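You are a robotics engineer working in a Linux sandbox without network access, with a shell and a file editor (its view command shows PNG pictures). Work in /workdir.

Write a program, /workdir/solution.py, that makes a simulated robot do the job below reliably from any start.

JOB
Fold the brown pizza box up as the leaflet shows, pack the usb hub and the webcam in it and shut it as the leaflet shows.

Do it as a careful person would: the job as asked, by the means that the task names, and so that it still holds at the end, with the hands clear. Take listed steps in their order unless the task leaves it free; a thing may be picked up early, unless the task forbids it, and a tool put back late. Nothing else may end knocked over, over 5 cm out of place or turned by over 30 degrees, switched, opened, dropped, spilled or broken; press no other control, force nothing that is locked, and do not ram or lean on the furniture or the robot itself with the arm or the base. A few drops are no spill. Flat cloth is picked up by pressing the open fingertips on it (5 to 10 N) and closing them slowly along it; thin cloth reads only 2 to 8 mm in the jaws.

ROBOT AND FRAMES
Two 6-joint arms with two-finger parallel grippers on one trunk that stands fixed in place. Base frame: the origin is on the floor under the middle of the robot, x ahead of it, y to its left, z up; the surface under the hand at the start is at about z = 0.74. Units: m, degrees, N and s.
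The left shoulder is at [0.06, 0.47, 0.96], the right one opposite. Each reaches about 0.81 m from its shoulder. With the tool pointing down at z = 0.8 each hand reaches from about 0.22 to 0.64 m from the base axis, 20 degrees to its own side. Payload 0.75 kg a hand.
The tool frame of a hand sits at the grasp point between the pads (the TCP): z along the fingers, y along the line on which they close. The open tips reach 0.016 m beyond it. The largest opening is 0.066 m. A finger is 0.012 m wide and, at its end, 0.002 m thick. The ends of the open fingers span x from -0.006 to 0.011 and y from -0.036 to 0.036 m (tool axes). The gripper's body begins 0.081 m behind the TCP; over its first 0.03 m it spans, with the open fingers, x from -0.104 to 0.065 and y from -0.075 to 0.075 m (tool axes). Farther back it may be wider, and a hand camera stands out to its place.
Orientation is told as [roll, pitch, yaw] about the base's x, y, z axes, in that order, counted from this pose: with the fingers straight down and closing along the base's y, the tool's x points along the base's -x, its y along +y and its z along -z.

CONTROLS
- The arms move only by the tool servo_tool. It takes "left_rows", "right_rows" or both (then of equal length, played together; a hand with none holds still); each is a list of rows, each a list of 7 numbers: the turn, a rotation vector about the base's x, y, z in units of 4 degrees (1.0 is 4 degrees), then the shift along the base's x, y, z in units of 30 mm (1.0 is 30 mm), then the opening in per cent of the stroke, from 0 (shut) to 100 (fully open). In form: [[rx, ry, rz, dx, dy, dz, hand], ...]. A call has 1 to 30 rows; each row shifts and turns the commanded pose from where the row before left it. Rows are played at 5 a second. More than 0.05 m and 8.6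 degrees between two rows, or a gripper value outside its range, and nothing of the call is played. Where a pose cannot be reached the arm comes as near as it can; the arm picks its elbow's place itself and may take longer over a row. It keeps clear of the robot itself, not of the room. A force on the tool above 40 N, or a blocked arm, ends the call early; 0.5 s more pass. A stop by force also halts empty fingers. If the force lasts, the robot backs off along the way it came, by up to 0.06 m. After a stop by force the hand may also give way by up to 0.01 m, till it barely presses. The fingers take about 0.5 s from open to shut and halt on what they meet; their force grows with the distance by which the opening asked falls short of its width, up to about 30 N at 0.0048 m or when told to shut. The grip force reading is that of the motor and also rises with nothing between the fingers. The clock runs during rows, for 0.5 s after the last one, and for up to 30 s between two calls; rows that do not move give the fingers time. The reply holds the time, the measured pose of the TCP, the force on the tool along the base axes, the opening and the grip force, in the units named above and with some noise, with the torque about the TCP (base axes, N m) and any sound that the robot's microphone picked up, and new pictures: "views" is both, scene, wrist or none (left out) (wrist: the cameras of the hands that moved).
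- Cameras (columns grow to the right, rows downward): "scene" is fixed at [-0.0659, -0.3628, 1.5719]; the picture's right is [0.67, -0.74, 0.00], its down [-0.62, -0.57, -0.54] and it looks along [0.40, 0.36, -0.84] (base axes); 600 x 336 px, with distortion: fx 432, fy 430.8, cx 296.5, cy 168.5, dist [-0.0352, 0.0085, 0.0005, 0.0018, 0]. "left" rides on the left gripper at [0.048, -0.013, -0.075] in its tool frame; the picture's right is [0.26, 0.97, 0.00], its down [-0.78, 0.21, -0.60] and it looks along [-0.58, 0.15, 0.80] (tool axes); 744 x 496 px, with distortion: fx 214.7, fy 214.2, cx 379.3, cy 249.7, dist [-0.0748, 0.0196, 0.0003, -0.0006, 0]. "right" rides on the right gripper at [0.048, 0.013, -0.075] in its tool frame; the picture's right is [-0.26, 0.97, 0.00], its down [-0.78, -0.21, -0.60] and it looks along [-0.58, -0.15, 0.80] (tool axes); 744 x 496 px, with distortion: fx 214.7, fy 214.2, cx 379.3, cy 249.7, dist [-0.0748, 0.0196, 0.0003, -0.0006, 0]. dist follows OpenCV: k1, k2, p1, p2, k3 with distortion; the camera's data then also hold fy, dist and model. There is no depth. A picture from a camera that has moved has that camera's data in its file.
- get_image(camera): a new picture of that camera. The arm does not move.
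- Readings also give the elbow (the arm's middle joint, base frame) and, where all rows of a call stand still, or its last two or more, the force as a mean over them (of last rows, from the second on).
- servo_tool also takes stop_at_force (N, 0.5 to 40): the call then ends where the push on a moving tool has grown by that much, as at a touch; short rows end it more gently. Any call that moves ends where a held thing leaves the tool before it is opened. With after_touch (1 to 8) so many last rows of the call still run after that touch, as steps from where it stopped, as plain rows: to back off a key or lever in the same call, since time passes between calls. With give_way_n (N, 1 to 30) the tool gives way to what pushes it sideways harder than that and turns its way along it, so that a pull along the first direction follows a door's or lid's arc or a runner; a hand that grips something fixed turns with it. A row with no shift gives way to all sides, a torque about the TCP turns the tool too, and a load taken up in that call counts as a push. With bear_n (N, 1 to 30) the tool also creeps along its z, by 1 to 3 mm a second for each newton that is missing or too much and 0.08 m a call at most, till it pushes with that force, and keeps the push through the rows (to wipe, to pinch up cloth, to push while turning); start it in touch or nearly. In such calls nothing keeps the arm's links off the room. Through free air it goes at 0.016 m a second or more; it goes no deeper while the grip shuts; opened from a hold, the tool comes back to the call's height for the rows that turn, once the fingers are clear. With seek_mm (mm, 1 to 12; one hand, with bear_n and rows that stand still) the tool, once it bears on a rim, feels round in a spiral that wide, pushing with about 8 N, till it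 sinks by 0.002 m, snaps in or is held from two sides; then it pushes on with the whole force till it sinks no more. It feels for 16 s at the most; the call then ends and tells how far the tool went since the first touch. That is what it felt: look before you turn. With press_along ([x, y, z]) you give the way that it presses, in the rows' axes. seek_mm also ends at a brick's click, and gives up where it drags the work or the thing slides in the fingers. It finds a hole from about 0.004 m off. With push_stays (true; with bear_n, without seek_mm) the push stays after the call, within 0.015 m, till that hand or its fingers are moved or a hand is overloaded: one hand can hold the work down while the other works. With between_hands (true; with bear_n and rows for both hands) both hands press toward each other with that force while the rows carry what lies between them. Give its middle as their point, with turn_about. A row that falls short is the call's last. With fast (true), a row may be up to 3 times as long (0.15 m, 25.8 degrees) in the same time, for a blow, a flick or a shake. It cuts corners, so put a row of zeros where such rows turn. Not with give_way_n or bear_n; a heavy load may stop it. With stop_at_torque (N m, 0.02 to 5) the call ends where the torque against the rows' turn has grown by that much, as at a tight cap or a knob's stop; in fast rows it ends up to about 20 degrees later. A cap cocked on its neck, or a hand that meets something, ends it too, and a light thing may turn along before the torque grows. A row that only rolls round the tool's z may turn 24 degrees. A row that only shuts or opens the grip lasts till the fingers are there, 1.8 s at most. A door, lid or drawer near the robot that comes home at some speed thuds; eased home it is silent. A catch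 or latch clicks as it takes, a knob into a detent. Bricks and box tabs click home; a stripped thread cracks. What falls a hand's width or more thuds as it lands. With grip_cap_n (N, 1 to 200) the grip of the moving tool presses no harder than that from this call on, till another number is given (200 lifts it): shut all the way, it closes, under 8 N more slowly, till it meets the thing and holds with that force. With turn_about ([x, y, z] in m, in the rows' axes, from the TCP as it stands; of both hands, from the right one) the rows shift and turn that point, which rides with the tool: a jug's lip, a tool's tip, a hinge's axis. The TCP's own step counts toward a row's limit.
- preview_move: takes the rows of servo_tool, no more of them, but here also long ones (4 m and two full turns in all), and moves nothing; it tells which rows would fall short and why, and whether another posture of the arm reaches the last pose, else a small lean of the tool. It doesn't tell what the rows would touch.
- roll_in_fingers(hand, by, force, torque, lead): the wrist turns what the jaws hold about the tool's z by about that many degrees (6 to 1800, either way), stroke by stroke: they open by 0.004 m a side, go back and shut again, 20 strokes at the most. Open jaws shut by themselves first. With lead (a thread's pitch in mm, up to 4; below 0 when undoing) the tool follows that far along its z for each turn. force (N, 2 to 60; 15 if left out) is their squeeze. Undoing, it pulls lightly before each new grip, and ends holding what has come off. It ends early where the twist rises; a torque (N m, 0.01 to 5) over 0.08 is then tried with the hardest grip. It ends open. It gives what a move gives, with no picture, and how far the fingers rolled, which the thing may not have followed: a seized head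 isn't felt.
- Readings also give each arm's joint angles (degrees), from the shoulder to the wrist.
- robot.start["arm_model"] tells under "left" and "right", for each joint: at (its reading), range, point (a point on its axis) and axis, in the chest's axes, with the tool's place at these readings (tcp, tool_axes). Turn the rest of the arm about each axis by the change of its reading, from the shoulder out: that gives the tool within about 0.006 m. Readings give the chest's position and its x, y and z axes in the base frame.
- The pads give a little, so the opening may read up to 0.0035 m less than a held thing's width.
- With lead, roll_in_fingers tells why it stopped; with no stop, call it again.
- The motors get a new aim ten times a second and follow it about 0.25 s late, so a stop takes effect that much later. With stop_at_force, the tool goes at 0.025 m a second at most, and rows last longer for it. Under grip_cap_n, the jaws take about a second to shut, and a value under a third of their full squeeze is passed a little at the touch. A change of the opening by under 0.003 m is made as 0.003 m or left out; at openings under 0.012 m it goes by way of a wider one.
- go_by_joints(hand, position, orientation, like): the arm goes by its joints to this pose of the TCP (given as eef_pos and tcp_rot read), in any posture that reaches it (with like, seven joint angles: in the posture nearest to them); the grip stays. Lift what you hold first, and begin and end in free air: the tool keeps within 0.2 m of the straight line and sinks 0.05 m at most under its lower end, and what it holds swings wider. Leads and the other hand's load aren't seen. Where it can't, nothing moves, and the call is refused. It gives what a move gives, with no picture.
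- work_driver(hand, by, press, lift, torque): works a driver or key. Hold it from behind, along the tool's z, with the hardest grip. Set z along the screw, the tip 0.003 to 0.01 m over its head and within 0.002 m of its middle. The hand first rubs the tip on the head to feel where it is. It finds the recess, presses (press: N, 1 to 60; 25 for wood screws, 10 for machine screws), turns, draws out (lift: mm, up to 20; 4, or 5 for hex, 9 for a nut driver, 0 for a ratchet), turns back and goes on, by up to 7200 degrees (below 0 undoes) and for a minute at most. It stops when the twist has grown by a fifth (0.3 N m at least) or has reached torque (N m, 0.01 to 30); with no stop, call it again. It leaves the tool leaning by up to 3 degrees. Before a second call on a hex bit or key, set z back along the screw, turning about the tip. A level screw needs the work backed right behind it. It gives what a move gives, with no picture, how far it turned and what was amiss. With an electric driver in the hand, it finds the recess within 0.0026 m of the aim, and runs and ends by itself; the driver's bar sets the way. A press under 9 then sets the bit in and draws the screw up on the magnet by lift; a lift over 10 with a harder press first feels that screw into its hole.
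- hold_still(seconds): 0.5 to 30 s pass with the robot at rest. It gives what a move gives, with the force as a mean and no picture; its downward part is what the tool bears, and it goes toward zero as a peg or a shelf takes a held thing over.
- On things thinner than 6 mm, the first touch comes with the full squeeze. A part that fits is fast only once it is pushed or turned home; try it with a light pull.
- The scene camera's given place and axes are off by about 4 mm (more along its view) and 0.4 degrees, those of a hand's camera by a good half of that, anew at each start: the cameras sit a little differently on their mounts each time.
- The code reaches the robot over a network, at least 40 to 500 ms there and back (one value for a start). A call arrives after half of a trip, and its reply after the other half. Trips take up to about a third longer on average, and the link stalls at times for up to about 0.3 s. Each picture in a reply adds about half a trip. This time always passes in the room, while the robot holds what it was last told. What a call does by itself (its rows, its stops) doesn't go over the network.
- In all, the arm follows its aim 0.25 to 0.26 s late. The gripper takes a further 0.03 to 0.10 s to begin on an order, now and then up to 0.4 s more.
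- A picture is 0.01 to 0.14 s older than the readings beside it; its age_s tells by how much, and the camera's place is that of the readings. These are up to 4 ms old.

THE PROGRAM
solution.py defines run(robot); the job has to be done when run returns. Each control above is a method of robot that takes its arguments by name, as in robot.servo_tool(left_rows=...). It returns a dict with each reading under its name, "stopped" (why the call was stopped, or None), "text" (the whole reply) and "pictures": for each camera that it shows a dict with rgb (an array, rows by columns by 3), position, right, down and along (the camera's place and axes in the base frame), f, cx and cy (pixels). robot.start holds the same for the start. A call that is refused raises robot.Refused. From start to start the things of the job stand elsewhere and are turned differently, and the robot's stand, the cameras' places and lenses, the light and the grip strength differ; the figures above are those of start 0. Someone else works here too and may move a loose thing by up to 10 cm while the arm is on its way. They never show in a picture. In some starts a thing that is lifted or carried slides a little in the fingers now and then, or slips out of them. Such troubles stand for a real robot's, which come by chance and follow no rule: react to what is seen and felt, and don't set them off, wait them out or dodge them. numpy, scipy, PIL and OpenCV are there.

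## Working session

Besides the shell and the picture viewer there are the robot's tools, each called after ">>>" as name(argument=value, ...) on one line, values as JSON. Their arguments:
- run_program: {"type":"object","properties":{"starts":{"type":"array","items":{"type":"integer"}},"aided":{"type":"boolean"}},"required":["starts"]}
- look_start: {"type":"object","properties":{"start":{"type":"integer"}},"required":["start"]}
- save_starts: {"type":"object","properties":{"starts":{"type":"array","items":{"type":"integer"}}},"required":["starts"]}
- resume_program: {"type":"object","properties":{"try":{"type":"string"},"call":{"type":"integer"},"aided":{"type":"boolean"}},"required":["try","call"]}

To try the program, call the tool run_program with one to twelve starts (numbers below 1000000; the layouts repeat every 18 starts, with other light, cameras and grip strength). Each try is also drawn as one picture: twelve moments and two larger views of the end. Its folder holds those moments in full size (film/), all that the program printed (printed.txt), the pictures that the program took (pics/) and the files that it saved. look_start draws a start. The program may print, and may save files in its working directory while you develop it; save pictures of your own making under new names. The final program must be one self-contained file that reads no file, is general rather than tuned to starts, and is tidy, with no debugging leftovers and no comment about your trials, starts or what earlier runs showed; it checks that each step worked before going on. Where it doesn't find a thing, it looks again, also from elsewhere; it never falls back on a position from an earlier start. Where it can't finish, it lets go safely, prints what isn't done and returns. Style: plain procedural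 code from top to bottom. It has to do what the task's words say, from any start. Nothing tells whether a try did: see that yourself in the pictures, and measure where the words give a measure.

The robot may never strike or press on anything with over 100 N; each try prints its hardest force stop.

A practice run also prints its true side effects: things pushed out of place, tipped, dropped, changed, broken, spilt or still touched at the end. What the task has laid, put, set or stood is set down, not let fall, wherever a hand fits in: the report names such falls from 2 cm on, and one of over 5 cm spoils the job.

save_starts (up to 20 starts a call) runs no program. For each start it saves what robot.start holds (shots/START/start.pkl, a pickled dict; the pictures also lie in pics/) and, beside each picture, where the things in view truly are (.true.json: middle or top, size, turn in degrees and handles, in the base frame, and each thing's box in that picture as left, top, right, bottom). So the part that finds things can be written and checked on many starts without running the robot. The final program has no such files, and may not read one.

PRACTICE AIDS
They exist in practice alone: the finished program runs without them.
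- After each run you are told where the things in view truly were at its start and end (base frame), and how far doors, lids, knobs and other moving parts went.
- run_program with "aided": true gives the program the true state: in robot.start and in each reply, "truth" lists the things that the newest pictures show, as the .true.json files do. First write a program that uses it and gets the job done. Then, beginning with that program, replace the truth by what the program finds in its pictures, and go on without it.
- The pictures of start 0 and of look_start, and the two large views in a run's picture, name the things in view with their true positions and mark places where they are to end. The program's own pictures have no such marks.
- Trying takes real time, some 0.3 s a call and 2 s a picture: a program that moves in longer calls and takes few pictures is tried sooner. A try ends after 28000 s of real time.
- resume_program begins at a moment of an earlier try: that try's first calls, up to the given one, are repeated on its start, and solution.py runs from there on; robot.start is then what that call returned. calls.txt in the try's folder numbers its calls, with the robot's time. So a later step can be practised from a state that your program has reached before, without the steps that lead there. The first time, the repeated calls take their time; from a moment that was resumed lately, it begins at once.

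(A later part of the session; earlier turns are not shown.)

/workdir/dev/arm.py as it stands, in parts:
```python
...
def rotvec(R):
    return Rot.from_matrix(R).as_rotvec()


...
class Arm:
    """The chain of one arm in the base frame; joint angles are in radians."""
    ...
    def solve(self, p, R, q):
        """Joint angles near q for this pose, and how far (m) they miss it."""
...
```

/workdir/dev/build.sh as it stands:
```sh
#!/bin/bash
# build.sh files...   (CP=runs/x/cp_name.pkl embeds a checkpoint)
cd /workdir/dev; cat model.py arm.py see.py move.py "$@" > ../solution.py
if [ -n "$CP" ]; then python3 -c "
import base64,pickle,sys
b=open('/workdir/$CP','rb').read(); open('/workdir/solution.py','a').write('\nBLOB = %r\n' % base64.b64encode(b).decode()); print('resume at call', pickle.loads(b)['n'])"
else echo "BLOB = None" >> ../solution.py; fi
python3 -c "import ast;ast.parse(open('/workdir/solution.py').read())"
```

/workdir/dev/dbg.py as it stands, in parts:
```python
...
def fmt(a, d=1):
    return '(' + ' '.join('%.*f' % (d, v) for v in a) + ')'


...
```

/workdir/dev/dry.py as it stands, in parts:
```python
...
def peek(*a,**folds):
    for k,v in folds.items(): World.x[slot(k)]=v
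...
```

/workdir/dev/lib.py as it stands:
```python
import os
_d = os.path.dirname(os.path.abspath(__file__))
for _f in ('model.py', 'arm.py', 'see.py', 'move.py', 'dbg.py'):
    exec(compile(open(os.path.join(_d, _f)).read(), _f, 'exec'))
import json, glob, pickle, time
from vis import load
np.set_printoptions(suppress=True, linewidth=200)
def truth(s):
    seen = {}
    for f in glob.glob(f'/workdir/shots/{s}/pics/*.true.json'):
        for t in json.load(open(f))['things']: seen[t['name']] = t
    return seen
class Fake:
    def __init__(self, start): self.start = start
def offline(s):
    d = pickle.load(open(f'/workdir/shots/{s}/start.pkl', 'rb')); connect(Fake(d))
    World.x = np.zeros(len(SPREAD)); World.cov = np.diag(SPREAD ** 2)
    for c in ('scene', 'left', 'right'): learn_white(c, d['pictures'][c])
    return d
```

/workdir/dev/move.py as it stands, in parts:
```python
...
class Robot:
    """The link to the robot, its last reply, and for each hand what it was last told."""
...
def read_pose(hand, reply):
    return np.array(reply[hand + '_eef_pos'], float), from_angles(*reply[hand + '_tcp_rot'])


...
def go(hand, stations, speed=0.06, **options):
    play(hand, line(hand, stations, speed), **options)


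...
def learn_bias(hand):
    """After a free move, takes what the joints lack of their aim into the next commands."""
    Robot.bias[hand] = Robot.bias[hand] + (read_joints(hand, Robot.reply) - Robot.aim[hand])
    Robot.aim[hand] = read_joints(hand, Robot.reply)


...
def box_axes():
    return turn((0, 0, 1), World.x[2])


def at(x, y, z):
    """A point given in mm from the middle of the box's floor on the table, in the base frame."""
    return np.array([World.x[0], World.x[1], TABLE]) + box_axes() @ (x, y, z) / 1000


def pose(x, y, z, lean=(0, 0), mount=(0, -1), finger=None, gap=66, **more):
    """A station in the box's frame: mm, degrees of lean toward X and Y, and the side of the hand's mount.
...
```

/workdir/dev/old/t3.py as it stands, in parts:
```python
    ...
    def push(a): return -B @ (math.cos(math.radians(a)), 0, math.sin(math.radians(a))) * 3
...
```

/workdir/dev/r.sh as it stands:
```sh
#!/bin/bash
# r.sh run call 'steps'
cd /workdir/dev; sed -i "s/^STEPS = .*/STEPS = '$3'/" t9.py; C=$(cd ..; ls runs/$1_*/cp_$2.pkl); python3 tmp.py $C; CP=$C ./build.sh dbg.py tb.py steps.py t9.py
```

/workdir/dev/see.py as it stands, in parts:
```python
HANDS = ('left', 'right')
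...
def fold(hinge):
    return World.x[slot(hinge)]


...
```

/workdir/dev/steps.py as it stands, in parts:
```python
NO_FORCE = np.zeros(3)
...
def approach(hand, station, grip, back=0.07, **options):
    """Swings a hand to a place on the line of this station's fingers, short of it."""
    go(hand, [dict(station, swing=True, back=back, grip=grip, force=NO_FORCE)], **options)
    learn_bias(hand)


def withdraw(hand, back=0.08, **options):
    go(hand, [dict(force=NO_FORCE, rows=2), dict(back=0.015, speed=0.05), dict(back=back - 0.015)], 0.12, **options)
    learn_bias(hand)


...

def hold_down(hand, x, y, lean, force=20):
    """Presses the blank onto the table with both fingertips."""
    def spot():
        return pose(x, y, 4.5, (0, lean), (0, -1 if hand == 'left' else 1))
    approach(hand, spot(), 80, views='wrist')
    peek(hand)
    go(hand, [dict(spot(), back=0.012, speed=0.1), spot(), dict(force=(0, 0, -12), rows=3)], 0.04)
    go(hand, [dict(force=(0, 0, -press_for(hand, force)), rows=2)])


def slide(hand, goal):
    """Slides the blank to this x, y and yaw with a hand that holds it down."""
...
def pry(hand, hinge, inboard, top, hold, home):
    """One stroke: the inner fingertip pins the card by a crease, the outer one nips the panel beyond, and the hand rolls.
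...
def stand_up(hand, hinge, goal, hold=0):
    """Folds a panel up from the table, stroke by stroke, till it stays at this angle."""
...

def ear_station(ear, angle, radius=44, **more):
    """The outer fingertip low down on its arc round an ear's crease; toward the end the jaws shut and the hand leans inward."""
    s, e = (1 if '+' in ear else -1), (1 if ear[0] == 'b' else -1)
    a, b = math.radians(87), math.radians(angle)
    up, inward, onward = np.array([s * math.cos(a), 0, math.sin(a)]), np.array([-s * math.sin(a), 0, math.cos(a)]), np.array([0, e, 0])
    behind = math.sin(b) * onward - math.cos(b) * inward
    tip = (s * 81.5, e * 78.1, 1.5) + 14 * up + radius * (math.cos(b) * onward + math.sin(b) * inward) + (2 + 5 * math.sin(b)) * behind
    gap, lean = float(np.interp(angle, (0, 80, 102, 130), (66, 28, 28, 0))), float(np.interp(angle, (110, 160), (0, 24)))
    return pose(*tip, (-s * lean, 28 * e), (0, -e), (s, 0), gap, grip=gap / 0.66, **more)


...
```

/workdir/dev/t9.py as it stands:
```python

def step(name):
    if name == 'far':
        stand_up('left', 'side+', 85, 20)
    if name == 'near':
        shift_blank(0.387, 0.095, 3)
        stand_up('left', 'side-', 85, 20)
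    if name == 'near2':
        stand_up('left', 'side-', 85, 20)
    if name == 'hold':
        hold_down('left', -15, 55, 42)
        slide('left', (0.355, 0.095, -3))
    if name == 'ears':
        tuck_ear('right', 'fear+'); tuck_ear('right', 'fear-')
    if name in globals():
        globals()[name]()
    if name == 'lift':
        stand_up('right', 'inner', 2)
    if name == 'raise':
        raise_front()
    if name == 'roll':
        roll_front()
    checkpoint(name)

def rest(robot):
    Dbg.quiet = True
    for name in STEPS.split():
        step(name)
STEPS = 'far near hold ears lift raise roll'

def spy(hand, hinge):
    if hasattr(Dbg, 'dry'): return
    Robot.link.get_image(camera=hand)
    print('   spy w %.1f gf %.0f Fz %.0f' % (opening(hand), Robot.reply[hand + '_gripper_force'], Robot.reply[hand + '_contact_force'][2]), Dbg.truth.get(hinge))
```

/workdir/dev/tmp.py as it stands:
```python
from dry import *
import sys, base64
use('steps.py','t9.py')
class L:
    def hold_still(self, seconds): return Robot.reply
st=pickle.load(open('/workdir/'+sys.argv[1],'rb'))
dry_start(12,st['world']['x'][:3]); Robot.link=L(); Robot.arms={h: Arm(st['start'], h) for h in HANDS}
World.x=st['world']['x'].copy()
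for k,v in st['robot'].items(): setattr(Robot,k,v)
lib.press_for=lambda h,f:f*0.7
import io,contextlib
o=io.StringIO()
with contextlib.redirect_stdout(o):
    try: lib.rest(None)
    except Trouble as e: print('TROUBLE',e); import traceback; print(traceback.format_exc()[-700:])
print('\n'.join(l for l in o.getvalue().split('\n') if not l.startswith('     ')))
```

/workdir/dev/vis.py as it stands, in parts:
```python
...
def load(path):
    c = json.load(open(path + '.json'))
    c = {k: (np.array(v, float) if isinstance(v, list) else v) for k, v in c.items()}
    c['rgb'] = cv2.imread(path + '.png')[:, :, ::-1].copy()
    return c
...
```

View /workdir/my/a.png

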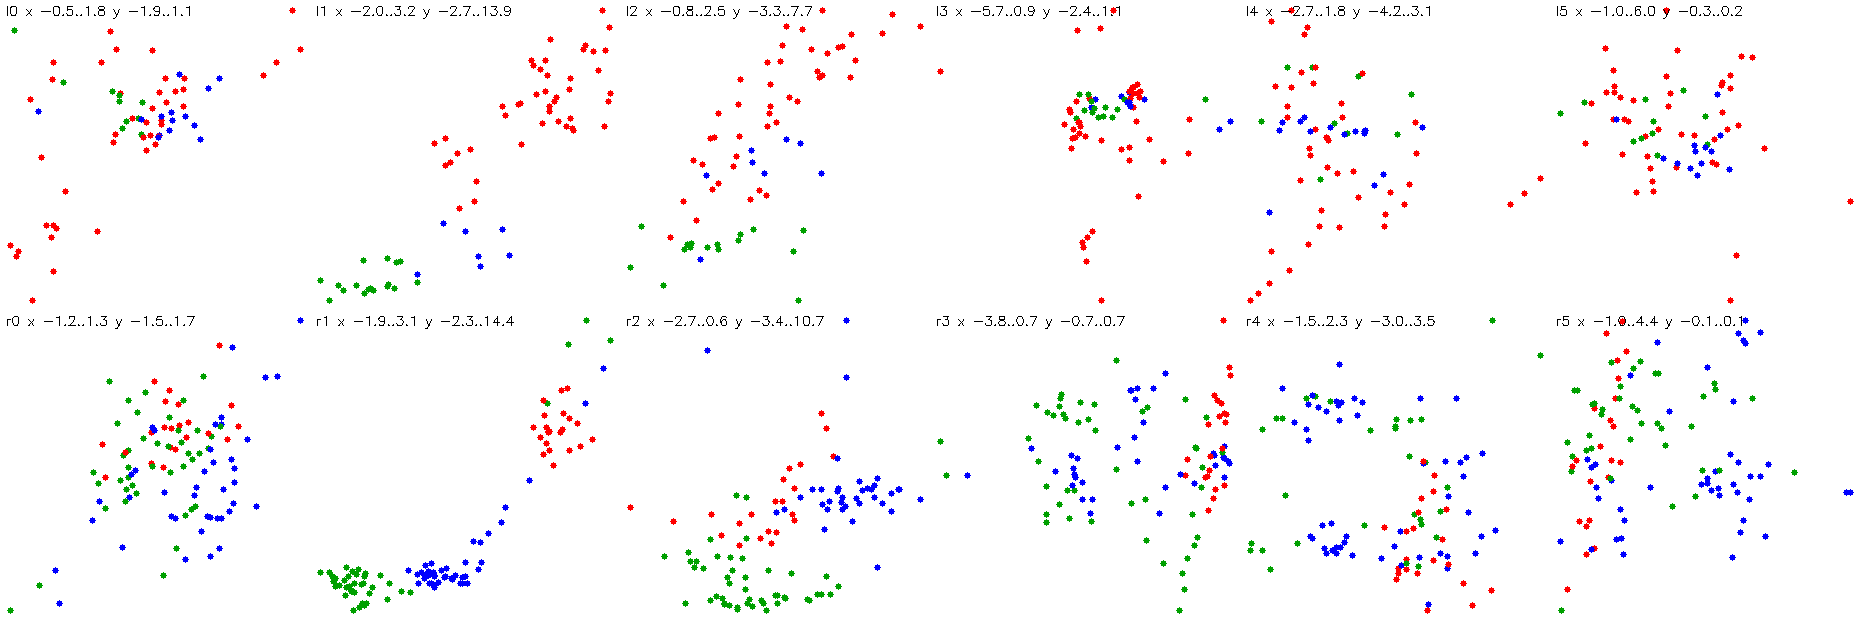

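```bash
cd /workdir/dev; cat > reg.py <<'E'
from lib import *
import sys
for n in sys.argv[2:]:
    d=pickle.load(open(glob.glob('/workdir/runs/%s_*/log.pkl'%n)[0],'rb'))
    Robot.arms={h:Arm(d['first'],h) for h in HANDS}
    for e in d['log']:
        if e['kind']!='move': continue
        for h,s in e['hands'].items():
            if s['force'][2]!=0 or h[0]!=sys.argv[1]: continue
            p,R=read_pose(h,e['reply']); pc,Rc=s['command']; qc,_=Robot.arms[h].solve(pc,Rc,s['q'])
            print(n,e['call'],h[0],'dp',fmt((p-pc)*1000,0),'tool',fmt(np.degrees(rotvec(Rc.T@R))),'dq',fmt(np.degrees(s['q']-qc)),'q',fmt(np.degrees(s['q']),0),'way',fmt(s['way'],0))
E
python3 reg.py l 039 031 | head -12;  python3 reg.py r 036 | head -12; python3 - <<'E'
import pickle
d=pickle.load(open('/workdir/runs/036_start12/log.pkl','rb'))
print([e for e in d['log'] if e['kind']=='move'][1]['reply']['text'][:1500])
E
```

```text
039 8 l dp (-2 2 3) tool (2.0 -0.4 -0.4) dq (-0.6 0.3 -1.1 1.5 2.4 -0.7) q (37 41 73 2 69 -60) way (-1 1 -1 -1 1 -1)
039 9 l dp (1 0 8) tool (1.3 -0.3 0.1) dq (-0.4 -0.2 -1.3 1.0 2.5 -1.0) q (37 45 76 2 60 -61) way (-1 1 1 1 -1 -1)
039 14 l dp (-6 4 -13) tool (3.2 0.5 0.2) dq (-0.4 1.7 -0.4 1.4 1.8 -1.2) q (38 39 76 1 65 -59) way (-1 -1 -1 1 1 -1)
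039 19 l dp (-7 4 -12) tool (3.2 0.5 0.3) dq (-0.4 1.6 -0.4 1.4 1.9 -1.3) q (38 39 76 1 65 -59) way (-1 -1 -1 1 1 -1)
039 24 l dp (-5 3 -11) tool (3.2 0.7 0.2) dq (-0.4 1.8 -1.0 1.3 2.2 -1.2) q (37 39 76 1 65 -57) way (-1 -1 -1 1 1 -1)
039 27 l dp (-5 2 -12) tool (3.2 0.8 -0.0) dq (-0.3 2.0 -1.1 1.4 2.2 -0.9) q (38 39 77 1 64 -55) way (-1 -1 -1 1 1 -1)
031 48 l dp (1 3 -2) tool (2.2 0.6 -0.2) dq (-1.1 0.8 -0.9 2.3 1.7 -2.5) q (58 21 108 -3 49 -30) way (1 -1 1 -1 -1 1)
031 51 l dp (-3 5 -8) tool (2.3 1.1 0.0) dq (-0.7 1.1 -0.0 1.8 1.1 -1.8) q (55 23 106 0 52 -34) way (0 -1 -1 -1 1 1)
031 56 l dp (-3 3 -9) tool (0.6 1.3 0.8) dq (0.2 1.2 0.1 -0.4 0.0 -0.3) q (56 23 105 -2 51 -34) way (0 -1 -1 -1 1 1)
031 57 l dp (-1 -2 -3) tool (0.6 0.5 0.1) dq (0.4 0.6 -0.6 -0.9 0.2 1.0) q (33 22 119 58 34 -107) way (-1 -1 1 1 -1 -1)
036 62 r dp (-4 -6 -3) tool (-1.6 0.6 0.5) dq (-0.5 0.1 0.4 0.5 1.5 -0.5) q (42 36 89 29 41 -69) way (1 1 -1 1 -1 -1)
036 63 r dp (-1 -7 -6) tool (-1.0 -0.0 0.2) dq (-0.7 -0.1 1.5 2.1 -0.2 -2.4) q (51 49 74 26 37 -57) way (1 1 -1 -1 1 1)
036 64 r dp (-2 -3 -14) tool (-1.9 0.3 0.2) dq (-0.6 1.7 -0.1 2.2 0.7 -2.5) q (45 33 93 31 37 -68) way (-1 -1 1 -1 1 1)
036 65 r dp (-2 -3 -9) tool (-1.6 0.7 -0.1) dq (-0.6 1.1 -0.0 2.0 1.1 -2.7) q (56 23 112 33 26 -62) way (1 -1 1 1 -1 1)
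036 66 r dp (-1 -6 -5) tool (-1.3 0.3 0.4) dq (-0.7 0.1 0.9 2.2 0.5 -2.3) q (58 44 85 26 31 -52) way (1 1 -1 -1 1 1)
036 67 r dp (-4 -2 -11) tool (-1.4 0.3 0.1) dq (-0.2 1.3 0.3 2.2 0.1 -2.3) q (52 27 104 31 30 -62) way (-1 -1 1 -1 1 1)
036 68 r dp (-3 -5 -4) tool (0.0 -0.1 -0.1) dq (-0.0 -0.7 2.1 -0.1 -1.4 -0.0) q (53 34 85 -2 58 54) way (1 1 -1 -1 1 1)
036 69 r dp (-4 -6 -3) tool (0.7 -0.1 0.2) dq (0.1 -0.6 1.8 -0.6 -0.7 0.7) q (52 41 85 0 52 53) way (-1 1 -1 1 -1 -1)
036 74 r dp (-4 -9 -19) tool (1.7 0.8 -0.1) dq (-0.0 1.1 2.0 -0.5 -1.3 0.1) q (53 36 82 -2 63 53) way (-1 -1 -1 1 1 -1)
036 75 r dp (-4 -3 -10) tool (0.9 0.6 0.4) dq (0.1 1.0 0.5 0.1 -0.4 -0.1) q (41 29 109 47 29 1) way (-1 -1 1 1 -1 -1)
036 76 r dp (2 -8 -5) tool (0.5 -0.1 0.7) dq (-0.5 -0.4 1.6 0.0 -0.7 -0.1) q (53 37 77 22 44 40) way (1 1 -1 -1 1 1)
036 77 r dp (-1 -1 -11) tool (0.3 0.2 0.6) dq (0.0 1.1 0.6 0.9 -1.2 -0.7) q (43 22 103 33 38 20) way (-1 -1 1 -1 1 1)
clock: 253.3
left_eef_pos: [0.3418, 0.1537, 0.7622]
left_tcp_rot: [1.0, -43.1, -95.1]
left_contact_force: [-0.1, -2.3, 14.1]
left_mean force: [0.23, -2.1, 14.36]
left_moment: [-0.01, -0.22, 0.23]
left_gripper_width: 0.0528
left_gripper_force: 0.0
left_joint angles: [31.8, 33.0, 0.0, 121.7, 88.1, 37.0, -142.4]
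left_elbow: [0.241, 0.358, 1.179]
right_eef_pos: [0.3873, 0.0242, 0.7708]
right_tcp_rot: [-1.7, -27.2, 90.8]
right_contact_force: [-7.6, -9.8, 2.1]
right_mean force: [-7.09, -9.56, 2.99]
right_moment: [0.18, -0.12, -0.12]
right_gripper_width: 0.0278
right_gripper_force: 0.0
right_joint angles: [51.3, 48.9, 0.0, 74.3, 26.2, 37.2, -57.3]
right_elbow: [0.226, -0.263, 1.1119]
right joints allow a turn about the tool's z of: [230.0, -110.0]
chest position: [-0.0, -0.0001, 0.9598]
chest axes: [[1.0, 0.0, 0.0002], [0.0, 1.0, 0.0001], [-0.0002, -0.0001, 1.0]]
```

```bash
cd /workdir/dev; python3 - <<'E'
s=open('steps.py').read()
s=s.replace("def hold_down(hand, x, y, lean, force=20):","def hold_down(hand, x, y, lean, force=22, grip=90):").replace("approach(hand, spot(), 80, views='wrist')","approach(hand, spot(), grip, views='wrist')")
a=s.index('def ear_station')
s=s[:a]+'''def side_station(s, angle, below, push=(0, 0), **more):
    """The left hand's outer fingertip so many mm below the edge of a side wall; push is along the wall and square to it."""
    a = math.radians(angle)
    along, square = np.array([s * math.cos(a), 0, math.sin(a)]), np.array([-s * math.sin(a), 0, math.cos(a)])
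    tip = (s * 81.5, 55, 1.5) + 51 * along - 1.5 * square - below * (along if angle > 90 else np.array([0, 0, 1]))
    return pose(*tip, (0, 0), (0, 1), (s, 0), force=push[1] * square - push[0] * along, **more)


def raise_side(s):
    hinge = 'side+' if s > 0 else 'side-'
    rest = fold(hinge)
    below = min(51 * math.sin(math.radians(rest)) - 0.5, 12)
    start = side_station(s, rest, below, shift=box_axes() @ (0.008 * s, 0, 0))
    approach('left', start, 100, back=0.06, views='wrist')
    peek('left')
    start = side_station(s, rest, below, shift=box_axes() @ (0.006 * s, 0, 0))
    go('left', [dict(start, back=0.01, speed=0.08), start, dict(force=(0, 0, -3 * (rest < 4)), rows=2)], 0.03)
    touch = side_station(s, rest, below, (5, -2 * (rest < 4)), rows=4)
    go('left', [touch, dict(rows=2)], 0.03, views='wrist'); peek('left')
    arc = [side_station(s, a, np.interp(a, (50, 85), (below, 12)), (np.interp(a, (30, 70), (5, 0)), np.interp(a, (rest, rest + 12), (0, 2.5))))
           for a in np.arange(rest + 3, 150, 5)]
    go('left', arc[:5], 0.03, views='wrist'); peek('left')
    if fold(hinge) < rest + 10:
        go('left', [dict(force=NO_FORCE, shift=box_axes() @ (0.006 * s, 0, 0)), dict(back=0.04)])
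        return False
    go('left', arc[5:12], 0.04, views='wrist'); peek('left')
    go('left', arc[12:] + [side_station(s, 150, 12, (0, 8), rows=3)], 0.05, views='wrist'); peek('left')
    Robot.reply = Robot.link.hold_still(seconds=20); spy('left', hinge)
    go('left', [side_station(s, a, 12) for a in range(145, 60, -10)] + [dict(back=0.04)], 0.06, views='wrist')
    learn_bias('left')
    peek('left', **{hinge: 88})
    return True


'''+s[a:]
open('steps.py','w').write(s)
s=open('t9.py').read()
s=s+'''
def far2():
    hold_down('right', -20, -55, -38)
    slide('right', (0.345, 0.095, -3))
    if not raise_side(1):
        pry('left', 'side+', 8.5, 24, 0, at(81.5, 60, 3)); peek('left', **{'side+': 8})
        raise_side(1)

def near2():
    withdraw('right', 0.03)
    hold_down('right', 15, -55, -38)
    slide('right', (0.378, 0.095, 2))
    if not raise_side(-1):
        pry('left', 'side-', 8.5, 24, 0, at(-81.5, 60, 3)); peek('left', **{'side-': 8})
        raise_side(-1)
'''
s=s.replace("    if name == 'near2':\n        stand_up('left', 'side-', 85, 20)\n","")
open('t9.py','w').write(s)
E
./r.sh 014 a 'far2 near2'
```

```text
far2     hands 10 [at(-20 -56 204) r(-20 -59 9)] table 34 platform 56 leaflet 13 body-box 32 bend 19 elbow 72 limit 21 calls 22
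TROUBLE the left hand cannot reach [0.269 0.151 0.753]
ile "t9.py", line 26, in rest
    step(name)
    ~~~~^^^^^^
  File "t9.py", line 14, in step
    globals()[name]()
    ~~~~~~~~~~~~~~~^^
  File "t9.py", line 46, in near2
    pry('left', 'side-', 8.5, 24, 0, at(-81.5, 60, 3)); peek('left', **{'side-': 8})
    ~~~^^^^^^^^^^^^^^^^^^^^^^^^^^^^^^^^^^^^^^^^^^^^^^^
  File "steps.py", line 119, in pry
    go(hand, stations)
    ~~^^^^^^^^^^^^^^^^
  File "move.py", line 133, in go
    play(hand, line(hand, stations, speed), **options)
  File "move.py", line 126, in line
    raise Trouble('the %s hand cannot reach %s' % (hand, np.round(to_tip, 3)))
lib.Trouble: the left hand cannot reach [0.269 0.151 0.753]


resume at call 7
```

```bash
cd /workdir; wc dev/*.py; cat dev/r.sh
```

```text
   60   293  2365 dev/arm.py
   10    45   654 dev/crop.py
  111   651  5221 dev/dbg.py
   75   273  5023 dev/dry.py
   53   179  3550 dev/fing.py
   21    54  1469 dev/hand_view.py
   19    75  1332 dev/lay.py
   19    79   784 dev/lib.py
  129   864  5955 dev/model.py
  213  1197  9240 dev/move.py
   18   195  1294 dev/rd.py
   11    36   626 dev/reg.py
  279  1968 14158 dev/see.py
  288  2150 15304 dev/steps.py
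   12    44   958 dev/stiff.py
   23   156  1206 dev/t10.py
   31   210  1667 dev/t5.py
   21   164  1242 dev/t6.py
   23   142  1250 dev/t8.py
   47   155  1447 dev/t9.py
   41   153  1527 dev/tb.py
   13   121   821 dev/tile.py
   16    57   672 dev/tmp.py
   22   219  1058 dev/vis.py
 1555  9480 78823 total
#!/bin/bash
# r.sh run call 'steps'
cd /workdir/dev; sed -i "s/^STEPS = .*/STEPS = '$3'/" t9.py; C=$(cd ..; ls runs/$1_*/cp_$2.pkl); python3 tmp.py $C; CP=$C ./build.sh dbg.py tb.py steps.py t9.py
```

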